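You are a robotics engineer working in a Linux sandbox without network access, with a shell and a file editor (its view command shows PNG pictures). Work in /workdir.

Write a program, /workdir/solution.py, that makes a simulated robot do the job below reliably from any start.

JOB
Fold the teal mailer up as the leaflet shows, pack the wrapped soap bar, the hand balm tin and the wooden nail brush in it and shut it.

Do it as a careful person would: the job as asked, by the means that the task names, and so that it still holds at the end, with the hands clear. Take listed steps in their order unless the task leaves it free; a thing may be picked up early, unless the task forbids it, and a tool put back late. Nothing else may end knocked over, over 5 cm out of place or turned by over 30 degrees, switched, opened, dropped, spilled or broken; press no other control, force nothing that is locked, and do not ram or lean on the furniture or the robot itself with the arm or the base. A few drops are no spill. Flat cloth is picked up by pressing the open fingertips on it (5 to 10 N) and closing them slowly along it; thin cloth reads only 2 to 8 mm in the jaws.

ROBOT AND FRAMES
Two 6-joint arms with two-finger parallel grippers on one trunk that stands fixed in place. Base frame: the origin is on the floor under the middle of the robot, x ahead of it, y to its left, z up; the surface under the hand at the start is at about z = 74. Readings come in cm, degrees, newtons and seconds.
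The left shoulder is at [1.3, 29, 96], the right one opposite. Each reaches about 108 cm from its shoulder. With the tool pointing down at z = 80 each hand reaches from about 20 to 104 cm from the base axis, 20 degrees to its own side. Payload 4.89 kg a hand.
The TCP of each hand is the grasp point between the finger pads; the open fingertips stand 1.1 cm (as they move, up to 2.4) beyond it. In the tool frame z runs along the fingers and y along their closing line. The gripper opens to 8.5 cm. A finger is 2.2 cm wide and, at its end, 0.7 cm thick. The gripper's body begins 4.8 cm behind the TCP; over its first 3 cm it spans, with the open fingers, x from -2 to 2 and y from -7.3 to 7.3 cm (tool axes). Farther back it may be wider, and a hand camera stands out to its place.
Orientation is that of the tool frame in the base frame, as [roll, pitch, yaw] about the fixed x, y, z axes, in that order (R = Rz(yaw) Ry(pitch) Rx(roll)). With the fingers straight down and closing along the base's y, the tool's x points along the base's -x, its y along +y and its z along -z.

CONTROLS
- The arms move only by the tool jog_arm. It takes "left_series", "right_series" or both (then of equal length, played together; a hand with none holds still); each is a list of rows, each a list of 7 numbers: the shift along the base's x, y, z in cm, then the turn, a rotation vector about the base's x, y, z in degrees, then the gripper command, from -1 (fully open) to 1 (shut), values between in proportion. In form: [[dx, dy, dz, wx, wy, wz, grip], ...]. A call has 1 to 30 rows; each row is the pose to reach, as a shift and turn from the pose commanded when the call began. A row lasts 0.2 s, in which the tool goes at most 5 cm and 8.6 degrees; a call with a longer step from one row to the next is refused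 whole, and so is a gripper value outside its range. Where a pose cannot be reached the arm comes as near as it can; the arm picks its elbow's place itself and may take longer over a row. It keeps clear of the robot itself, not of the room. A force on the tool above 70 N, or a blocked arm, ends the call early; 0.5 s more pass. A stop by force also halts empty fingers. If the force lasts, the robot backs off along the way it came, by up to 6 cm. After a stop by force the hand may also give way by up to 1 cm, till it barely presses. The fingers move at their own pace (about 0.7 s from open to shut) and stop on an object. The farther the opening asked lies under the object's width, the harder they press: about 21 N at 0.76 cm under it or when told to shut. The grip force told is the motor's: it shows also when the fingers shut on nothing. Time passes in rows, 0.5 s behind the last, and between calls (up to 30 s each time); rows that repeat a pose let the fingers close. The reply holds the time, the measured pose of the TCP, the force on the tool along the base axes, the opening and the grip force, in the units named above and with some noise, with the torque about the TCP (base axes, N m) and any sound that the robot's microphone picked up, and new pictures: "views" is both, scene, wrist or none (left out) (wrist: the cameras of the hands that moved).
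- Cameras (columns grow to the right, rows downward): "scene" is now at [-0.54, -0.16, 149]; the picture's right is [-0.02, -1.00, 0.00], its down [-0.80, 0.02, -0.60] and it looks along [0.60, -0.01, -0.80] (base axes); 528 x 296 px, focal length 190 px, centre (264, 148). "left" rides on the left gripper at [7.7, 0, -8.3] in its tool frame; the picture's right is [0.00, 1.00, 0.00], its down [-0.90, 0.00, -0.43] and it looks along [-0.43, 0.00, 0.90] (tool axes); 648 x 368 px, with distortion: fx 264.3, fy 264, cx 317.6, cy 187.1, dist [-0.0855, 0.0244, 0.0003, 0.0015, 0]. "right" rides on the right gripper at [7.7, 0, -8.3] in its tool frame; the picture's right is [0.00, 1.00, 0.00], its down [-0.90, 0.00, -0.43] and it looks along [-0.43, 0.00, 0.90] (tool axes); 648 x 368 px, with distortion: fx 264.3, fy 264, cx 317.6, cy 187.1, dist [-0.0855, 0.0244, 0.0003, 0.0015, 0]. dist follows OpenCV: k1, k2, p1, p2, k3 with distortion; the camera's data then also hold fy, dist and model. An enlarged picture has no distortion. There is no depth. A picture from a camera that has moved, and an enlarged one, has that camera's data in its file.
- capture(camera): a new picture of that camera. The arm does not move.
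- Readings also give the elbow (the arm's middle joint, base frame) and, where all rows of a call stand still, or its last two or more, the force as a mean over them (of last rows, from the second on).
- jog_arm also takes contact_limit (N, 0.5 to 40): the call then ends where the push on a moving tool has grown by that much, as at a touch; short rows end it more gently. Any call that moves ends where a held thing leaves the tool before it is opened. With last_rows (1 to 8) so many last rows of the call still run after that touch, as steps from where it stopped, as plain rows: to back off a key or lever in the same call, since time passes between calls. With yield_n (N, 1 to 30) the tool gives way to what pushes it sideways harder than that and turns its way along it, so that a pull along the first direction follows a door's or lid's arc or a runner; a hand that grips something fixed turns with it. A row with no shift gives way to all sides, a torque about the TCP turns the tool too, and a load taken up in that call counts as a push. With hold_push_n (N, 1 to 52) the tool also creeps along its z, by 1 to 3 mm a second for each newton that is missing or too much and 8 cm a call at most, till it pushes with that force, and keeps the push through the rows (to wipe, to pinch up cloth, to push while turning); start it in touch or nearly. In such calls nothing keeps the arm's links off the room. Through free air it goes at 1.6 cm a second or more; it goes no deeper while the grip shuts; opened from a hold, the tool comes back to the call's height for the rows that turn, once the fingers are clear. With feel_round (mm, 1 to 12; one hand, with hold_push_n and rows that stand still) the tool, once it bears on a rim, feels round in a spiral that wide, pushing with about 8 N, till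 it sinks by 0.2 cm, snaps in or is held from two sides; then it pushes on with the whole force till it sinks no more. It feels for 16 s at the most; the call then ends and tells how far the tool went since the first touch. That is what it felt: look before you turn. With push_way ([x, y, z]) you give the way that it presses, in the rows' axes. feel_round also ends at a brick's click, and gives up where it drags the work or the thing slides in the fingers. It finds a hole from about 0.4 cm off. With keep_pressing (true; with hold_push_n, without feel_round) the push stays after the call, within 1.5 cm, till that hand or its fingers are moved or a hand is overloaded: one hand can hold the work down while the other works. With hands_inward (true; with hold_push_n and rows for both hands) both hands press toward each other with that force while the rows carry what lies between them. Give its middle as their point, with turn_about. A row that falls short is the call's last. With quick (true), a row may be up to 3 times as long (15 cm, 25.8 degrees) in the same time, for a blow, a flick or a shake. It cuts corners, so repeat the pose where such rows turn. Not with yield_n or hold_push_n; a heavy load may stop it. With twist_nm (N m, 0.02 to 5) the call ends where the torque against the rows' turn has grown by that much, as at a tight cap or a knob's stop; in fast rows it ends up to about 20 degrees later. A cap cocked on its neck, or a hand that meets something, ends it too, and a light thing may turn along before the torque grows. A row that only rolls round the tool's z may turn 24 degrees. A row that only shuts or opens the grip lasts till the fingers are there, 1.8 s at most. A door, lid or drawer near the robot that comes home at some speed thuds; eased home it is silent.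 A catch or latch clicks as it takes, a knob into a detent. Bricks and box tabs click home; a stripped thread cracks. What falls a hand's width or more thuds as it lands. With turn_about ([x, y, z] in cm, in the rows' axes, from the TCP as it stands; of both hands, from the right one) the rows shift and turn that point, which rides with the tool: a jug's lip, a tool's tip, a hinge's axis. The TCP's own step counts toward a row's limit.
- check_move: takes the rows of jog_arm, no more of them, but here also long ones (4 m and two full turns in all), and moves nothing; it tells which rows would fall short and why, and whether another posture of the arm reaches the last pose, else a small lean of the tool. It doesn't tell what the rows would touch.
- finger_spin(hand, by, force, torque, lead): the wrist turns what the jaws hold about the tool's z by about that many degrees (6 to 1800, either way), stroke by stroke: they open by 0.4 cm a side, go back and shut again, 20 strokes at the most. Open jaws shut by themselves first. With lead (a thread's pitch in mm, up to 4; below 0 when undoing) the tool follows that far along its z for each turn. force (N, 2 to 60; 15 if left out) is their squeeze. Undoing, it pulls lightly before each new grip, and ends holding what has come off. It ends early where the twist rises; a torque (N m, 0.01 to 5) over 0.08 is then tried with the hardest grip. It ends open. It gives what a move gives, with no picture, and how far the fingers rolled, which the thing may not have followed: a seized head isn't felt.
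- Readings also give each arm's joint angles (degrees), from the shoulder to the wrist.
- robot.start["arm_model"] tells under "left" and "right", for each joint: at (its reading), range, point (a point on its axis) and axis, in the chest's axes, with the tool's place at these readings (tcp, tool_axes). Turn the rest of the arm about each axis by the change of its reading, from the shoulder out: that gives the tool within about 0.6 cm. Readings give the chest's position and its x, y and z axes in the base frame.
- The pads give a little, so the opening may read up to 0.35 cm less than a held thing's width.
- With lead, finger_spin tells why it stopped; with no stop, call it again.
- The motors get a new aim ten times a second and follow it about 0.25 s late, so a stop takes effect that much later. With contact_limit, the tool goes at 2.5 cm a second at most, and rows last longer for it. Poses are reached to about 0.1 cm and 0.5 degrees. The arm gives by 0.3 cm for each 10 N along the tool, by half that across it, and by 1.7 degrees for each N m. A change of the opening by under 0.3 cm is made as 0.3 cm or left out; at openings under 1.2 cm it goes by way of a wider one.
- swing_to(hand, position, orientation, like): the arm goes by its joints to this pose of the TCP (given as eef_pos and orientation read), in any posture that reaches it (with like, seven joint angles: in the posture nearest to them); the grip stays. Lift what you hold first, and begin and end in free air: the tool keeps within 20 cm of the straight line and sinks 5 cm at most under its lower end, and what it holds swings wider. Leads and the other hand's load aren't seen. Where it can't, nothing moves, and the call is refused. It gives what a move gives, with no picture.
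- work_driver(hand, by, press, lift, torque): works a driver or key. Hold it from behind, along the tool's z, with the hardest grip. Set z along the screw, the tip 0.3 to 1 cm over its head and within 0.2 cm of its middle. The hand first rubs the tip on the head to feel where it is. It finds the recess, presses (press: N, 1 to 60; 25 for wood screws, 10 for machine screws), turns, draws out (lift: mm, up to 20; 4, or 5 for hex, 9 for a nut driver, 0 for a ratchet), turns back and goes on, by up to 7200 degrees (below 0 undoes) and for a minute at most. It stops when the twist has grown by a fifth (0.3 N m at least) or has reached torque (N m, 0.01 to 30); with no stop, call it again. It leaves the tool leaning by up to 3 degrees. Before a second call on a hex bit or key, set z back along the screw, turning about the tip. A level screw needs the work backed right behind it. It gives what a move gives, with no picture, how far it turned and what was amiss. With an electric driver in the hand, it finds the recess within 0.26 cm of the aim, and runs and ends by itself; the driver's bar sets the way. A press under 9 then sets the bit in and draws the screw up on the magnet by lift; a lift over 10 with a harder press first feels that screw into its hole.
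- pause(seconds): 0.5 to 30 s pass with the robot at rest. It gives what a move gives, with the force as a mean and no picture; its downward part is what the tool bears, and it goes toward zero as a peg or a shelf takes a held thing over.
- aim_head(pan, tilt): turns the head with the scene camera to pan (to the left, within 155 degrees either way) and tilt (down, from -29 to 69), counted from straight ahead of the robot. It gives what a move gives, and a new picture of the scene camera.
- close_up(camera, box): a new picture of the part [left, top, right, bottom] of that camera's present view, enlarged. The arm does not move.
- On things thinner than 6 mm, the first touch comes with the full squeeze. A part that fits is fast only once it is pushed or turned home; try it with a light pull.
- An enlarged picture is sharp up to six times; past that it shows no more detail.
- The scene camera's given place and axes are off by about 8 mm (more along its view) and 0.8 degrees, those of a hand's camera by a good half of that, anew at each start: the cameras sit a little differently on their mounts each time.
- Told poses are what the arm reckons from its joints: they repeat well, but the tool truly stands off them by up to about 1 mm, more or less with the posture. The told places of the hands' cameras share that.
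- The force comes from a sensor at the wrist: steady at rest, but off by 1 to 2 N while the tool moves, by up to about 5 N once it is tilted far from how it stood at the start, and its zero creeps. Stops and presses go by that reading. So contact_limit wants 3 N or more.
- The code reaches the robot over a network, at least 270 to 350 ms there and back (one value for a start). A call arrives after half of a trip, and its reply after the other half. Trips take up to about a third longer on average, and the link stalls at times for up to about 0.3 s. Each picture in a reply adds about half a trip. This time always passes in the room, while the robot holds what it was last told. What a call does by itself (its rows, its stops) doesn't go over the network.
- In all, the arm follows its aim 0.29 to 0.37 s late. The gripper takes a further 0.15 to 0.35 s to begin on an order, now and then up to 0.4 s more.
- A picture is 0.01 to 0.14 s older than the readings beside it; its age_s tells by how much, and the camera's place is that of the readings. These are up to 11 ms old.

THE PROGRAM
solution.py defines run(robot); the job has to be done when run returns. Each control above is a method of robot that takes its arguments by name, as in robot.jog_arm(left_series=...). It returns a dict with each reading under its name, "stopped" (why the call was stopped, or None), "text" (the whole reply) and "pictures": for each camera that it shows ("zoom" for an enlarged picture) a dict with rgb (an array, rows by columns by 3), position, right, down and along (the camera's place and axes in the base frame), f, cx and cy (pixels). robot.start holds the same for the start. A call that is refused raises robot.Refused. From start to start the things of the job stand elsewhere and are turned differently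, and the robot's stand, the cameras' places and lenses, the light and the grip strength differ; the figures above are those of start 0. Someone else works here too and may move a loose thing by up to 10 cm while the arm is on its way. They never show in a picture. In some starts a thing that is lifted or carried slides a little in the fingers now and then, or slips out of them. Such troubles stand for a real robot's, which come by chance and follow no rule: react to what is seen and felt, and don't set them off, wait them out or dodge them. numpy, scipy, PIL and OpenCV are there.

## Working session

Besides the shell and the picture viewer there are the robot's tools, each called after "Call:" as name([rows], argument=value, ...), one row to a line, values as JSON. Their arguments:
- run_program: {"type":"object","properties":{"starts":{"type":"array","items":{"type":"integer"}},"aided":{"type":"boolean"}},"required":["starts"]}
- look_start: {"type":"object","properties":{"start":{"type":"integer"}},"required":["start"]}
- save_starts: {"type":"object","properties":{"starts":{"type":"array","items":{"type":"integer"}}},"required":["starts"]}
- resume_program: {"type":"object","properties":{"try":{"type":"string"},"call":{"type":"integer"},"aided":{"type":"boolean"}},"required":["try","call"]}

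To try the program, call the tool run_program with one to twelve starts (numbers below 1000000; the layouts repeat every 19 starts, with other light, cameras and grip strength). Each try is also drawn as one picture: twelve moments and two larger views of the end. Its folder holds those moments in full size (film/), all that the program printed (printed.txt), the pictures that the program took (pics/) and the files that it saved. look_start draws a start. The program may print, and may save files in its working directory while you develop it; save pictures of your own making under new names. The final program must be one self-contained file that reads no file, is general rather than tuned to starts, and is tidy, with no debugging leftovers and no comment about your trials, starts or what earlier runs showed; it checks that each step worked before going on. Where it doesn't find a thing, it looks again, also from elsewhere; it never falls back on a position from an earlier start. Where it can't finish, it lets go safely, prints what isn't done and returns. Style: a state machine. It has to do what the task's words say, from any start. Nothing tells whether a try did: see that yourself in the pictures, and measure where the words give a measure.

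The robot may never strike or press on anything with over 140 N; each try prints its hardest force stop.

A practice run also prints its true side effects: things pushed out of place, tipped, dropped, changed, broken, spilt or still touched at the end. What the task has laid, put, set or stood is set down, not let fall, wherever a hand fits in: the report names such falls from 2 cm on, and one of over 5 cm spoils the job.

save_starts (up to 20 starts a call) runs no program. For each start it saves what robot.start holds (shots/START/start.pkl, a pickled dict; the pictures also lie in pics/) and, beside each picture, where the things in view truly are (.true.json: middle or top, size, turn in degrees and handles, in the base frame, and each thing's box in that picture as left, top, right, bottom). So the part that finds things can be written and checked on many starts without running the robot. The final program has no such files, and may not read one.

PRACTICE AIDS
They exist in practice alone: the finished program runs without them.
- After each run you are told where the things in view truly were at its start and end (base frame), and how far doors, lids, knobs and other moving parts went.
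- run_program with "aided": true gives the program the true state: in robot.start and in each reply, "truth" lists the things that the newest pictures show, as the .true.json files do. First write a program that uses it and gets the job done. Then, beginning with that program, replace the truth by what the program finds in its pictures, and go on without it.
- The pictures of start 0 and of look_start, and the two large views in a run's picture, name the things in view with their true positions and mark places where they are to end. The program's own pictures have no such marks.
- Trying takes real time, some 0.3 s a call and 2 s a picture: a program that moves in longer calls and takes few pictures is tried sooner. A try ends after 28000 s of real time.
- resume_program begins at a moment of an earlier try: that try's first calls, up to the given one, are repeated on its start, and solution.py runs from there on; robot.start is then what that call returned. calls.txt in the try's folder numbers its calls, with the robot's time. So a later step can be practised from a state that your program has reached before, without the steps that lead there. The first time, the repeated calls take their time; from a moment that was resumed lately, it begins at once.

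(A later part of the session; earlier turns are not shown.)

```bash
cd /workdir && wc -l src/* && cat src/10_base.py src/20_model.py
```

```text
   63 src/10_base.py
  136 src/20_model.py
  169 src/30_hands.py
  357 src/40_eyes.py
  104 src/45_arrange.py
  412 src/50_fold.py
  158 src/60_pack.py
  344 src/70_job.py
 1743 total
"""Fold a roll-end mailer from its flat blank, pack three things in it and shut it.

Lengths are in cm, angles in degrees, forces in newtons.  The box frame has its
origin on the table under the middle of the base panel, X towards the lid, Y to the left.
"""
import re
from collections import Counter, namedtuple

import cv2
import numpy as np
from scipy import ndimage
from scipy.spatial.transform import Rotation

EX, EY, EZ = np.eye(3)
LEFT, RIGHT = 1, -1
HAND = {LEFT: "left", RIGHT: "right"}


class Setback(Exception):
    """A step did not go as planned; the hands withdraw and the scene is looked at again."""


class GiveUp(Exception):
    """The job cannot be finished."""


# ---------------------------------------------------------------- geometry

def vec(*values):
    return np.array(values, float)


def unit(v):
    v = np.asarray(v, float)
    return v / np.linalg.norm(v)


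def rot(axis, degrees):
    x, y, z = unit(axis)
    k = np.array([[0, -z, y], [z, 0, -x], [-y, x, 0]])
    a = np.radians(degrees)
    return np.eye(3) + np.sin(a) * k + (1 - np.cos(a)) * k @ k


def aim(fingers, camera):
    """Tool orientation with the fingers along one direction and the camera towards another."""
    z = unit(fingers)
    x = unit(np.asarray(camera, float) - z * np.dot(camera, z))
    return np.c_[x, np.cross(z, x), z]


def bearing(degrees):
    return vec(np.cos(np.radians(degrees)), np.sin(np.radians(degrees)), 0)


def lean(towards, degrees):
    """Rotation that tips the top of an upright thing towards a level direction."""
    return rot(np.cross(EZ, towards), degrees)


def wrap(degrees, period=360.0):
    return (degrees + period / 2) % period - period / 2


# ---------------------------------------------------------------- the mailer

CARD = 0.31
BASE_X, BASE_Y = 6.65, 10.83
WALL_Y, FRONT_X = 10.5, 13.1
LID_X, LID_Y, TUCK_X, TUCK_END = 13.12, 9.69, 26.1, 31.95
WING_END, EAR_END = 15.2, 16.5
TOP_Y, INNER_Y, INNER_END = 17.33, 18.01, 24.2

Panel = namedtuple("Panel", "parent hinge outward outline")


def _panels():
    def across(half):
        return half + [(x, -y) for x, y in half[::-1]]

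    notch = [(-FRONT_X + 1.1 * np.sin(a), 1.1 * np.cos(a)) for a in (0, 0.6, 1.2)]
    corner = [(TUCK_END - 2.2 + 2.2 * np.sin(a), 7.0 + 2.2 * np.cos(a)) for a in np.linspace(0, np.pi / 2, 4)]
    panels = {
        "base": Panel(None, None, None, across([(-BASE_X, BASE_Y), (BASE_X, BASE_Y)])),
        "front": Panel("base", -BASE_X * EX, -EX, across([(-BASE_X, WALL_Y), (-FRONT_X, WALL_Y)] + notch)),
        "back": Panel("base", BASE_X * EX, EX, across([(BASE_X, WALL_Y), (LID_X, WALL_Y)])),
        "lid": Panel("back", LID_X * EX, EX, across([(LID_X, LID_Y), (TUCK_X, LID_Y)])),
        "tuck": Panel("lid", TUCK_X * EX, EX, across([(TUCK_X, 9.2)] + corner)),
    }
    ear = [(6.9, WALL_Y), (6.95, EAR_END), (11.35, EAR_END), (12.65, 14.15), (12.95, WALL_Y)]
    wing = [(13.4, LID_Y), (13.55, 10.6), (14.2, 11.8), (15.2, 12.9), (16.8, 14.1),
            (18.7, WING_END), (23.5, WING_END), (25.35, LID_Y)]
    sides = {
        "front ear": ("front", WALL_Y, [(-x, y) for x, y in ear]),
        "back ear": ("back", WALL_Y, ear),
        "wing": ("lid", LID_Y, wing),
        "outer": ("base", BASE_Y, [(-6.8, BASE_Y), (-6.8, TOP_Y), (6.8, TOP_Y), (6.8, BASE_Y)]),
        "top": ("outer", TOP_Y, [(-6.8, TOP_Y), (-6.8, INNER_Y), (6.8, INNER_Y), (6.8, TOP_Y)]),
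        "inner": ("top", INNER_Y, [(-6.4, INNER_Y), (-6.1, INNER_END), (6.1, INNER_END), (6.4, INNER_Y)]),
    }
    for side in HAND:
        for name, (parent, y, outline) in sides.items():
            panels[name, side] = Panel((parent, side) if parent in sides else parent, side * y * EY,
                                       side * EY, [(x, side * y) for x, y in outline])
    return panels


PANELS = _panels()
HINGES = [name for name in PANELS if name != "base"]


def fold_frames(angles):
    """For each panel, the rotation and shift that take it from the flat blank to its folded place."""
    frames = {"base": (np.eye(3), np.zeros(3))}
    for name in HINGES:
        panel = PANELS[name]
        R, t = frames[panel.parent]
        if angles.get(name):
            pivot = panel.hinge + EZ * CARD / 2
            turn = rot(np.cross(panel.outward, EZ), angles[name])
            R, t = R @ turn, t + R @ (pivot - turn @ pivot)
        frames[name] = R, t
    return frames


def outside_of(name, x, y, angles):
    """A point of the flat blank on a panel's outer face once folded, and the normal into that face."""
    R, t = fold_frames(angles)[name]
    return R @ vec(x, y, 0) + t, R[:, 2]


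class Mailer(namedtuple("Mailer", "place angles")):
    """place: x, y and height of the box frame's origin and its heading; angles: how far each hinge is folded."""

    def frames(self):
        turn = rot(EZ, self.place[3])
        return {name: (turn @ R, turn @ t + self.place[:3]) for name, (R, t) in fold_frames(self.angles).items()}

    def to_base(self, points):
        return np.asarray(points, float) @ rot(EZ, self.place[3]).T + self.place[:3]

    def to_box(self, points):
        return (points - self.place[:3]) @ rot(EZ, self.place[3])

    def upright(self, side):
        """Whether a side wall stands; it springs back unless its tabs hold it."""
        return self.angles["outer", side] > 81

    def hidden(self):
        """The hinges that lie out of sight in standing side walls."""
        return [(name, side) for side in HAND if self.upright(side) for name in ("front ear", "back ear", "top", "inner")]

    def folded(self, angles):
        return Mailer(self.place, {**self.angles, **angles})


def _edge_points(name):
    """Points along a panel's outline, the outward direction at each, and whether it lies on a cut edge."""
    corners = np.array([(x, y, 0) for x, y in PANELS[name].outline])
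    hinged = [panel for other, panel in PANELS.items() if panel.parent and name in (other, panel.parent)]
    points, normals = [], []
    for a, b in zip(corners, np.roll(corners, -1, 0)):
        count = int(np.ceil(np.linalg.norm(b - a) / 0.7))
        normal = unit(np.cross(b - a, EZ))
        points += [a + (b - a) * (k + 0.5) / count for k in range(count)]
        normals += [normal * np.sign(normal @ (a - corners.mean(0)))] * count
    points = np.array(points)
    cut = np.all([np.abs((points - panel.hinge) @ panel.outward) > 0.05 for panel in hinged], 0)
    return corners, points, np.array(normals), cut


EDGES = {name: _edge_points(name) for name in PANELS}
FLAT = dict.fromkeys(HINGES, 0.0)
MIDDLE = vec(7, 0, 0)
BLANK = np.vstack([points[cut] for _, points, _, cut in EDGES.values()])


# ---------------------------------------------------------------- the things to pack

Item = namedtuple("Item", "name length width")
SOAP, TIN, BRUSH = Item("soap bar", 7.8, 5.0), Item("balm tin", 5.3, 5.3), Item("nail brush", 8.4, 3.2)
ITEMS = SOAP, TIN, BRUSH
ITEM_HEIGHT = 2.0

# where a thing lies: its middle on the table, and the heading of its length
Spot = namedtuple("Spot", "point heading")


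def breadth(item, heading):
    """How far a thing reaches across an axis that its length makes an angle with."""
    return item.width if item is TIN else np.abs(bearing(heading)[:2]) @ (item.width, item.length)


def gap(item, spot, points):
    """How far points lie from a thing's outline, seen from above."""
    offset = ((points - spot.point) @ rot(EZ, spot.heading))[..., :2]
    if item is TIN:
        return np.linalg.norm(offset, axis=-1) - item.width / 2
    return np.linalg.norm(np.maximum(np.abs(offset) - vec(item.length, item.width) / 2, 0), axis=-1)
```

```bash
cd /workdir && cat src/30_hands.py src/40_eyes.py
```

```text
# ---------------------------------------------------------------- the hands

OPEN = 8.53
PAD_X, PAD_Y, FINGER_Y = 1.1, 0.65, 1.3
UPRIGHT = aim(-EZ, -EX)

# tip: middle between the fingertips; pace: cm a row on the way here; wait: rows to stay
Pose = namedtuple("Pose", "tip R width pace wait", defaults=(4.0, 0))


def reach(width):
    """How far the fingertips stand beyond the TCP at this opening."""
    return np.sqrt(5.75 ** 2 - (3.7 - (OPEN - width) / 2) ** 2) - 3.3


def moved(pose, shift=0.0, pace=4.0, wait=0, **changes):
    return pose._replace(tip=pose.tip + shift, pace=pace, wait=wait, **changes)


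def touching(point, into, R, width, pace=4.0, wait=0, finger=None):
    """The pose in which the fingertips touch a plane at a point, coming along its normal."""
    span = PAD_X * np.sign(np.round(R[:, 0] @ into, 3)) * R[:, 0]
    if finger is None:
        finger = np.sign(np.round(R[:, 1] @ into, 3))
    return Pose(point - span - finger * (width / 2 + 0.4) * R[:, 1], R, width, pace, wait)


class Hands:
    """Moves both hands through poses that are given in a work frame."""

    def __init__(self, robot):
        self.robot = robot
        self.reply = robot.start
        self.origin, self.axes = np.zeros(3), np.eye(3)
        self.goal = {}
        self.carrying = False
        self.clicks = 0
        self.width = {side: self.opening(side) for side in HAND}
        self.shoulder = {side: np.add(robot.start["arm_model"][HAND[side]]["point"][0], robot.start["chest position"])
                         for side in HAND}
        for side in HAND:
            self.resync(side)

    def call(self, name, **arguments):
        try:
            reply = getattr(self.robot, name)(**arguments)
        except self.robot.Refused as refusal:
            raise Setback(f"{name} was refused: {refusal}")
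        if "left_eef_pos" in reply:
            self.reply = reply
        self.clicks += sum(line.count("click") for line in re.findall(r"heard:.*", reply["text"]))
        return reply

    def use_frame(self, origin, heading):
        self.origin, self.axes = np.asarray(origin, float), rot(EZ, heading)

    def _tool(self, side):
        turn = Rotation.from_euler("xyz", self.reply[HAND[side] + "_orientation"], degrees=True)
        return np.array(self.reply[HAND[side] + "_eef_pos"]), turn.as_matrix()

    def _in_frame(self, tcp, R, width):
        return Pose(self.axes.T @ (tcp + R[:, 2] * reach(width) - self.origin), self.axes.T @ R, width)

    def _in_base(self, pose):
        R = self.axes @ pose.R
        return self.origin + self.axes @ pose.tip - R[:, 2] * reach(pose.width), R

    def resync(self, side):
        self.goal[side] = self._tool(side)

    def opening(self, side):
        return float(np.clip(self.reply[HAND[side] + "_width"], 0, OPEN))

    def pose(self, side):
        """The pose that the hand was last told."""
        return self._in_frame(*self.goal[side], self.width[side])

    def measured(self, side):
        return self._in_frame(*self._tool(side), self.opening(side))

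    def in_room(self, side):
        """The measured pose in the base frame."""
        tcp, R = self._tool(side)
        return Pose(tcp + R[:, 2] * reach(self.opening(side)), R, self.opening(side))

    def force(self, side):
        name = HAND[side]
        return self.axes.T @ np.array(self.reply.get(name + "_mean force", self.reply[name + "_contact_force"]))

    def crowding(self, side, pose):
        """The shift that a pose needs so that the wrist keeps clear of the arm's own shoulder."""
        tcp, R = self._in_base(pose)
        apart = (tcp - 25 * R[:, 2] - self.shoulder[side]) * (1, 1, 0)
        return max(0, 29.3 - np.linalg.norm(apart)) * unit(apart) @ self.axes

    def _steps(self, side, path):
        steps, last = [], self.pose(side)
        for pose in path:
            turn = Rotation.from_matrix(pose.R @ last.R.T).as_rotvec()
            way = max(np.linalg.norm(pose.tip - last.tip) / pose.pace, np.degrees(np.linalg.norm(turn)) / 8.0,
                      np.linalg.norm(self._in_base(pose)[0] - self._in_base(last)[0]) / 4.5)
            count = max(1, int(np.ceil(way - 1e-6)))
            for share in np.arange(1, count + 1) / count:
                steps.append(Pose(last.tip + share * (pose.tip - last.tip),
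                                  Rotation.from_rotvec(share * turn).as_matrix() @ last.R,
                                  last.width + share * (pose.width - last.width)))
            steps += steps[-1:] * pose.wait
            last = pose
        return [moved(step, self.crowding(side, step)) for step in steps]

    def _rows(self, side, steps):
        tcp0, R0 = self.goal[side]
        rows = []
        for pose in steps:
            tcp, R = self._in_base(pose)
            turn = Rotation.from_matrix(R @ R0.T).as_rotvec(degrees=True)
            rows.append([*map(float, tcp - tcp0), *map(float, turn), float(np.clip(1 - 2 * pose.width / OPEN, -1, 1))])
        return rows

    def move(self, paths, **options):
        """Plays a list of poses for each given hand.  Tells whether a touch ended the move."""
        steps = {side: self._steps(side, path) for side, path in paths.items()}
        count = max(map(len, steps.values()))
        steps = {side: path + path[-1:] * (count - len(path)) for side, path in steps.items()}
        first = 0
        while first < count:
            part = {side: path[first:first + 30] for side, path in steps.items()}
            series = {HAND[side] + "_series": self._rows(side, path) for side, path in part.items()}
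            reply = self.call("jog_arm", **series, **options)
            stopped = reply["stopped"]
            row = re.search(r"row (\d+)", stopped or "")
            played = int(row.group(1)) if row else 30
            for side, path in part.items():
                last = path[:played][-1]
                self.goal[side], self.width[side] = self._in_base(last), last.width
            if stopped or "out of reach" in reply["text"]:
                for side in HAND:
                    self.resync(side)
                if stopped and "left the tool" in stopped and not self.carrying:
                    played = max(played - 1, 1)
                elif stopped and "contact_limit" in options:
                    return True
                else:
                    raise Setback(f"a move ended early: {stopped or 'out of reach'}")
            first += played
        return False

    def settle(self, paths):
        """Moves hands to poses in free air and lets them come to rest there."""
        self.move({side: [*path[:-1], path[-1]._replace(wait=1)] for side, path in paths.items()})
        for side in paths:
            self.resync(side)

    def feel(self, side, way, limit=3.0, pace=0.25):
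        """Goes along a way till the hand touches something.  Tells whether it did."""
        return self.move({side: [moved(self.pose(side), way, pace)]}, contact_limit=limit)

    def press(self, side, newtons, way=-EZ, rows=5, then=()):
        """Presses along a way, also through some further poses, and keeps the push after the call."""
        self.move({side: [moved(self.pose(side), wait=rows), *then]}, hold_push_n=newtons, keep_pressing=True,
                  push_way=[float(v) for v in self.axes @ way])
        self.resync(side)

    def lift(self, side, height=2.5):
        """Ends a press."""
        self.resync(side)
        self.move({side: [moved(self.pose(side), height * EZ, 1.0, 1)]})
        self.resync(side)


# ---------------------------------------------------------------- pictures

TEAL_EDGE = 0.13


def sample(image, pixels):
    """Values of a one-channel picture at pixels, interpolated."""
    return ndimage.map_coordinates(image, [pixels[..., 1], pixels[..., 0]], order=1, mode="nearest")


def disc(radius):
    return cv2.getStructuringElement(cv2.MORPH_ELLIPSE, (2 * radius + 1, 2 * radius + 1))


def fill(canvas, pixels, value=1):
    cv2.fillPoly(canvas, [np.round(np.clip(pixels, -4000, 4000) * 8).astype(np.int32)], value, shift=3)


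def tealness(colour):
    red, green, blue = np.moveaxis(colour, -1, 0)
    return (green - red - 2 * np.maximum(blue - 1.12 * green, 0)) / (green + red + 0.1)


class View:
    """A picture without distortion, its camera, and its colours as multiples of the table's colour."""

    def __init__(self, camera, picture, error, around):
        self.camera = camera
        self.focal = vec(picture["f"], picture.get("fy", picture["f"]))
        self.centre = vec(picture["cx"], picture["cy"]) - 0.5
        rgb = np.asarray(picture["rgb"], np.float32)
        if picture.get("dist") is not None:
            matrix = np.r_[np.c_[np.diag(self.focal), self.centre], [EZ]]
            rgb = cv2.undistort(rgb, matrix, np.asarray(picture["dist"], float))
        self.shape = rgb.shape[:2]
        self.told = np.asarray(picture["position"], float), np.c_[picture["right"], picture["down"], picture["along"]]
        self.correct(error)
        self.hidden = np.zeros(self.shape, np.uint8)
        rgb = cv2.GaussianBlur(rgb, (0, 0), 0.7)
        self.colour = rgb / self._table_colour(rgb, around)

    def correct(self, error):
        """Sets the camera off its told place by a shift (cm) and a turn (degrees) in its own axes."""
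        position, axes = self.told
        self.position = position + axes @ error[:3]
        self.axes = axes @ Rotation.from_rotvec(error[3:], degrees=True).as_matrix()

    def _table_colour(self, rgb, around):
        """The commonest greyish colour on the table's level round a point."""
        spots = around + np.mgrid[-15:26, -35:36, :1].reshape(3, -1).T
        pixels = self.pixels(spots)
        column, row = np.round(pixels[self.shows(pixels)]).astype(int).T
        colours = rgb[row, column] if len(row) > 200 else rgb[::8, ::8].reshape(-1, 3)
        colours = np.log(colours[(tealness(colours / 90) < 0.08) & (colours.max(1) > 45)] + 1)
        middle = np.median(colours, 0)
        for limit in (0.15, 0.08, 0.05):
            offset = colours - middle
            spread = np.ptp(offset, axis=1)
            middle = np.median(colours[spread <= max(limit, np.percentile(spread, 20))], 0)
        return np.exp(middle).astype(np.float32)

    def pixels(self, points):
        seen = (points - self.position) @ self.axes
        return seen[..., :2] / np.maximum(seen[..., 2:], 1.0) * self.focal + self.centre

    def shows(self, pixels, margin=2):
        inside = np.all((pixels >= margin) & (pixels <= vec(*self.shape[::-1]) - 1 - margin), -1)
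        return inside & (sample(self.hidden, pixels) == 0)

    def hide_hand(self, pose):
        """Marks where the camera's own gripper covers the picture."""
        tip, R, width = pose[:3]
        for finger in (-1, 1):
            for part in (((-0.2, -0.3), (width / 2 + 1.5, -0.3), (width / 2 + 2.3, 3.6), (-0.2, 3.6)),
                         ((-0.2, 3.0), (width / 2 + 2.3, 3.0), (width / 2 + 3.6, 4.8), (7.6, 8.5), (-0.2, 8.5))):
                inner = width / 2 if part[0][1] < 0 else 0
                corners = [tip + R @ vec(x, finger * max(y, y + inner * (y < 0)), -back)
                           for y, back in part for x in (-1.4, 1.4 if back < 3.3 else 2.3)]
                fill(self.hidden, cv2.convexHull(self.pixels(np.array(corners)).astype(np.float32))[:, 0])

    def from_above(self, grid):
        """The colours at a grid of points, and which of them the picture shows."""
        pixels = self.pixels(grid).astype(np.float32)
        return cv2.remap(self.colour, pixels, None, cv2.INTER_LINEAR), self.shows(pixels)


class Eyes:
    """Takes views with the three cameras and keeps how far each one sits off its told place."""

    def __init__(self, hands):
        self.hands = hands
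        self.errors = {camera: np.zeros(6) for camera in ("scene", *HAND.values())}
        self.head = None

    def turn_head(self, pan, tilt):
        picture = self.hands.call("aim_head", pan=pan, tilt=tilt)["pictures"]["scene"]
        self.head = View("scene", picture, np.zeros(6), vec(60, 0, 74))

    def from_head(self, around, half):
        """An enlarged view that reaches so far to either side of a point."""
        size = half * self.head.focal[0] / np.linalg.norm(around - self.head.position) * vec(1, 0.56)
        middle = np.clip(self.head.pixels(around), size, vec(*self.head.shape[::-1]) - size)
        box = [int(value) for value in (*(middle - size), *(middle + size))]
        picture = self.hands.call("close_up", camera="scene", box=box)["pictures"]["zoom"]
        return View("scene", picture, self.errors["scene"], around * (1, 1, 0) + self.hands.origin[2] * EZ)

    def from_hand(self, side, around):
        picture = self.hands.call("capture", camera=HAND[side])["pictures"][HAND[side]]
        view = View(HAND[side], picture, self.errors[HAND[side]], around)
        view.hide_hand(self.hands.in_room(side))
        return view


def level_grid(corner, size, step):
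    """Points on a level plane; rows run along x, columns along y."""
    rows, columns = np.meshgrid(np.arange(0, size[0], step), np.arange(0, size[1], step), indexing="ij")
    return corner + np.stack([rows, columns, 0 * rows], -1)


def best_match(evidence, grid, outlines, headings):
    """Where flat outlines cover the most evidence on a level grid: the share covered, the place and the heading."""
    step = grid[1, 0, 0] - grid[0, 0, 0]
    half = int(max(np.abs(outline).max() for outline in outlines) * 1.42 / step) + 2
    best = -np.inf, None, None
    for heading in headings:
        shape = np.zeros((2 * half + 1, 2 * half + 1), np.float32)
        for outline in outlines:
            fill(shape, (outline @ rot(EZ, heading).T)[:, 1::-1] / step + half)
        share = cv2.filter2D(evidence.astype(np.float32), -1, shape / shape.sum(), borderType=cv2.BORDER_CONSTANT)
        cell = np.unravel_index(share.argmax(), share.shape)
        if share[cell] > best[0]:
            best = share[cell], grid[cell], float(heading)
    return best


# ---------------------------------------------------------------- measuring the mailer

class Silhouette:
    """What a view shows of teal card: its area, the distance to its border, and the brown cut edges on it."""

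    def __init__(self, view):
        self.view = view
        teal = tealness(view.colour)
        closed = cv2.morphologyEx(teal, cv2.MORPH_CLOSE, disc(2))
        fine = cv2.resize(closed, None, fx=2, fy=2, interpolation=cv2.INTER_LINEAR) > TEAL_EDGE
        inside, outside = (cv2.distanceTransform(mask.astype(np.uint8), cv2.DIST_L2, 5) for mask in (fine, ~fine))
        self.distance = cv2.resize(np.where(fine, 0.5 - inside, outside - 0.5) / 2, view.shape[::-1], interpolation=cv2.INTER_AREA)
        known = view.hidden == 0
        self.area = (np.clip((closed - TEAL_EDGE) / 0.06, -1, 1) * known).astype(np.float32)
        self.lines = cv2.GaussianBlur(np.clip((closed - teal - 0.05) / 0.1, 0, 1) * (closed > TEAL_EDGE) * known, (0, 0), 1.5)

    def lift(self, R, t):
        """The step from a panel's outer face to the face that the camera sees."""
        return CARD * R[:, 2] * ((self.view.position - t) @ R[:, 2] > CARD / 2)

    def draw(self, frames):
        """The mailer as this view would show it: each panel's number, the nearest on top."""
        canvas = np.zeros(self.view.shape, np.uint8)
        faces = [(number, EDGES[name][0] @ R.T + t + self.lift(R, t)) for number, (name, (R, t)) in enumerate(frames.items(), 1)]
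        for number, corners in sorted(faces, key=lambda face: -np.linalg.norm(face[1].mean(0) - self.view.position)):
            fill(canvas, self.view.pixels(corners), number)
        return canvas

    def agreement(self, frames, hinge=None):
        """How well a state of the mailer explains the view, in pixels; with a hinge, its panel's cut edge counts too."""
        canvas = self.draw(frames)
        score = cv2.mean(self.area, canvas)[0] * cv2.countNonZero(canvas)
        if hinge is not None:
            R, t = frames[hinge]
            _, points, normals, cut = EDGES[hinge]
            points = (points[cut] + CARD / 2 * EZ) @ R.T + t
            towards = self.view.position - points
            facing = np.sum(normals[cut] @ R.T * towards, 1) > 0.3 * np.linalg.norm(towards, axis=1)
            score += 25 * np.sum(sample(self.lines, self.view.pixels(points[facing])))
        return score

    def border(self, frames):
        """For each panel, those points of its outline that lie on the mailer's border in this view."""
        canvas, chosen = (self.draw(frames) > 0).astype(np.float32), {}
        for name, (R, t) in frames.items():
            _, points, normals, _ = EDGES[name]
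            points = points + R.T @ self.lift(R, t)
            pixels = self.view.pixels(points @ R.T + t)
            along = self.view.pixels((points + 0.1 * np.cross(EZ, normals)) @ R.T + t) - pixels
            across = 3 * along[:, ::-1] * (1, -1) / (np.linalg.norm(along, axis=1, keepdims=True) + 1e-9)
            outward = self.view.pixels((points + 0.1 * normals) @ R.T + t) - pixels
            across *= np.sign(np.sum(across * outward, 1, keepdims=True))
            chosen[name] = points[(sample(canvas, pixels + across) < 0.1) & (sample(canvas, pixels - across) > 0.9)
                                  & self.view.shows(pixels + across) & self.view.shows(pixels - across)]
        return chosen

    def misses(self, frames, border):
        """How far, in pixels, the border points lie outside the teal area."""
        points = np.vstack([border[name] @ R.T + t for name, (R, t) in frames.items()])
        return sample(self.distance, self.view.pixels(points))


def align(shapes, mailer, free=(), errors=None):
    """Fits the mailer's place and some of its hinges to the borders in the views.

    With errors (a dict by camera), it fits these too.  Returns the mailer and the share of its border that fits.
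    """
    cameras = sorted(errors or ())

    def state(values):
        for shape in shapes if errors else ():
            errors[shape.view.camera] = values[3 + len(free):].reshape(-1, 6)[cameras.index(shape.view.camera)].copy()
            shape.view.correct(errors[shape.view.camera])
        return Mailer(mailer.place + np.insert(values[:3], 2, 0), mailer.angles).folded(
            {name: mailer.angles[name] + change for name, change in zip(free, values[3:])})

    def residuals(values, borders, scale):
        frames = state(values).frames()
        misses = np.concatenate([shape.misses(frames, border) for shape, border in zip(shapes, borders)])
        damped = np.sign(misses) * scale * np.sqrt(np.log1p((misses / scale) ** 2))
        return np.r_[damped, values[3:3 + len(free)] / 4, values[3 + len(free):] * 1.5]

    values = np.concatenate([np.zeros(3 + len(free))] + [errors[camera] for camera in cameras])
    for scale in (6.0, 2.0, 1.0):
        frames = state(values).frames()
        borders = [shape.border(frames) for shape in shapes]
        for _ in range(5):
            now = residuals(values, borders, scale)
            slope = np.array([residuals(values + 0.03 * step, borders, scale) - now for step in np.eye(len(values))]).T / 0.03
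            values = values - np.linalg.solve(slope.T @ slope + 0.01 * np.eye(len(values)), slope.T @ now)
    fitted = state(values)
    misses = np.concatenate([shape.misses(fitted.frames(), border) for shape, border in zip(shapes, borders)])
    return fitted, float(np.mean(np.abs(misses) < 2)) if len(misses) > 50 else 0.0


def agreement(shapes, mailer, hinge=None):
    frames = mailer.frames()
    return sum(shape.agreement(frames, hinge) for shape in shapes)


def search_place(shapes, mailer, strides):
    """Shifts and turns the mailer, in ever smaller strides, for as long as it explains the views better."""
    best = agreement(shapes, mailer)
    for stride in strides:
        steps = [sign * stride * step for step in (vec(1, 0, 0, 0), vec(0, 1, 0, 0), vec(0, 0, 0, 4)) for sign in (-1, 1)]
        while True:
            trials = [Mailer(mailer.place + step, mailer.angles) for step in steps]
            scores = [agreement(shapes, trial) for trial in trials]
            if max(scores) <= best:
                break
            best, mailer = max(scores), trials[int(np.argmax(scores))]
    return mailer


def search_hinges(shapes, mailer, hinges):
    """Tries every angle for each hinge in turn; where the views cannot tell, the angle stays as it was."""
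    for hinge in hinges:
        if hinge in mailer.hidden():
            continue
        was = mailer.angles[hinge]
        angles = [was, *np.arange(-44, 116, 4.0)]
        scores = [agreement(shapes, mailer.folded({hinge: angle}), hinge) - min(2 * abs(angle - was), 60) for angle in angles]
        mailer = mailer.folded({hinge: angles[int(np.argmax(scores))]})
    return mailer


def find_blank(view, height):
    """The flat blank anywhere in a view, or None."""
    grid = level_grid(vec(15, -90, height + CARD), (110, 180), 1.0)
    colour, shown = view.from_above(grid)
    evidence = np.where(shown, np.where(tealness(colour) > TEAL_EDGE, 1, -1), 0)
    share, spot, heading = best_match(evidence, grid, [EDGES[name][0] for name in PANELS], range(-180, 180, 4))
    return Mailer(vec(*spot[:2], height, heading), FLAT) if share > 0.55 else None


def measure_mailer(views, mailer, hinges):
    """The mailer as the views show it, starting from a guess in which some hinges are in doubt; None if it does not fit."""
    shapes = [Silhouette(view) for view in views]
    for strides, doubted in (((1.5, 0.5), hinges), ((6, 3, 1.5, 0.5), HINGES)):
        guess = mailer
        for _ in range(2):
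            guess = search_hinges(shapes, search_place(shapes, guess, strides), doubted)
        fitted, share = align(shapes, guess, [hinge for hinge in HINGES if hinge not in guess.hidden()
                                              and hinge in (*doubted, "front", "back", "lid")])
        if share > 0.7:
            return fitted
    return None


# ---------------------------------------------------------------- the table and the things on it

class Table:
    """A map of the table top: its front and left edge, and how much room there is at each place."""

    STEP = 0.5

    def __init__(self, view, mailer):
        self.grid = level_grid(vec(15, -90, mailer.place[2]), (115, 180), self.STEP)
        colour, shown = view.from_above(self.grid)
        red, green, blue = np.moveaxis(np.log(cv2.GaussianBlur(colour, (0, 0), 1.0) + 0.02), -1, 0)
        even = np.hypot(*np.gradient(green)) < 0.05
        bare = shown & even & (np.abs(red - blue) < 0.13) & (np.abs(red - green) < 0.08)
        blank = np.zeros(bare.shape, np.uint8)
        for corners, *_ in EDGES.values():
            fill(blank, self.cells(mailer.to_base(corners))[:, ::-1])
        patches, _ = ndimage.label(ndimage.binary_opening(bare, disc(3)))
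        beside = np.unique(patches[cv2.dilate(blank, disc(8)) > 0])
        top = np.isin(patches, [patch for patch in beside if patch and np.sum(patches == patch) > 1500])
        if top.sum() * self.STEP ** 2 < 2500:
            raise Setback("the table top was not made out")
        top = cv2.dilate(top.astype(np.uint8), disc(1))
        hull = np.zeros_like(top)
        fill(hull, cv2.convexHull(cv2.findNonZero(top))[:, 0])
        self.top = hull > 0
        self.front = np.median(self.grid[self.top.argmax(0), 0, 0][self.top.any(0)])
        self.left = np.median(self.grid[0, -1 - self.top[:, ::-1].argmax(1), 1][self.top.any(1)])
        self.free = top | cv2.dilate(blank, disc(5)) | (self.grid[..., 0] < self.front + 3)

    def clear_of(self, spots):
        """Notes which of the things on the table are loose ones; what remains must not be touched."""
        free = self.free > 0
        for item, spot in spots.items():
            free |= gap(item, spot, self.grid) < 3.5
        blocked = ndimage.binary_opening(~free, disc(2))
        self.distance = ndimage.distance_transform_edt(~blocked) * self.STEP

    def cells(self, points):
        return (points - self.grid[0, 0])[..., :2] / self.STEP

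    def room(self, points):
        return sample(self.distance, self.cells(points)[..., ::-1])

    def holds(self, points):
        return sample(self.top.astype(np.float32), self.cells(points)[..., ::-1]) > 0.5


def coloured_like(item, colour):
    red, green, blue = np.moveaxis(np.log(colour + 0.02), -1, 0)
    if item is TIN:
        return (red - green > 0.07) & (blue - green > 0.07) & (green > -1.7)
    yellow = red - green < 0.3 * (red - blue)
    return (red > green) & (green > -1.0) & (yellow & (red - blue > 0.28) if item is SOAP else ~yellow & (red - blue > 0.48))


def find_item(view, item, grid, allowed, slack):
    """Where a view shows a patch of a thing's colour and, within some slack, its size; None if nowhere."""
    step = grid[1, 0, 0] - grid[0, 0, 0]
    colour, shown = view.from_above(grid + 0.8 * ITEM_HEIGHT * EZ)
    mask = ndimage.binary_opening(coloured_like(item, colour) & shown & allowed, disc(int(0.3 / step)))
    mask = cv2.morphologyEx(mask.astype(np.uint8), cv2.MORPH_CLOSE, disc(int(1.3 / step)))
    best = slack, None
    for outline in cv2.findContours(mask, cv2.RETR_EXTERNAL, cv2.CHAIN_APPROX_NONE)[0]:
        corners = grid[0, 0] + step * np.c_[cv2.boxPoints(cv2.minAreaRect(outline))[:, ::-1], np.zeros(4)]
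        short, long = sorted(np.diff(corners[:3], axis=0), key=np.linalg.norm)
        size = vec(np.linalg.norm(long), np.linalg.norm(short))
        misfit = np.abs(size + step - vec(item.length, item.width) - 0.5).max()
        if misfit < best[0] and cv2.contourArea(outline) * step ** 2 > 0.55 * size.prod():
            heading = 0.0 if item is TIN else wrap(np.degrees(np.arctan2(long[1], long[0])), 180)
            best = misfit, Spot(corners.mean(0), heading)
    return best[1]
```

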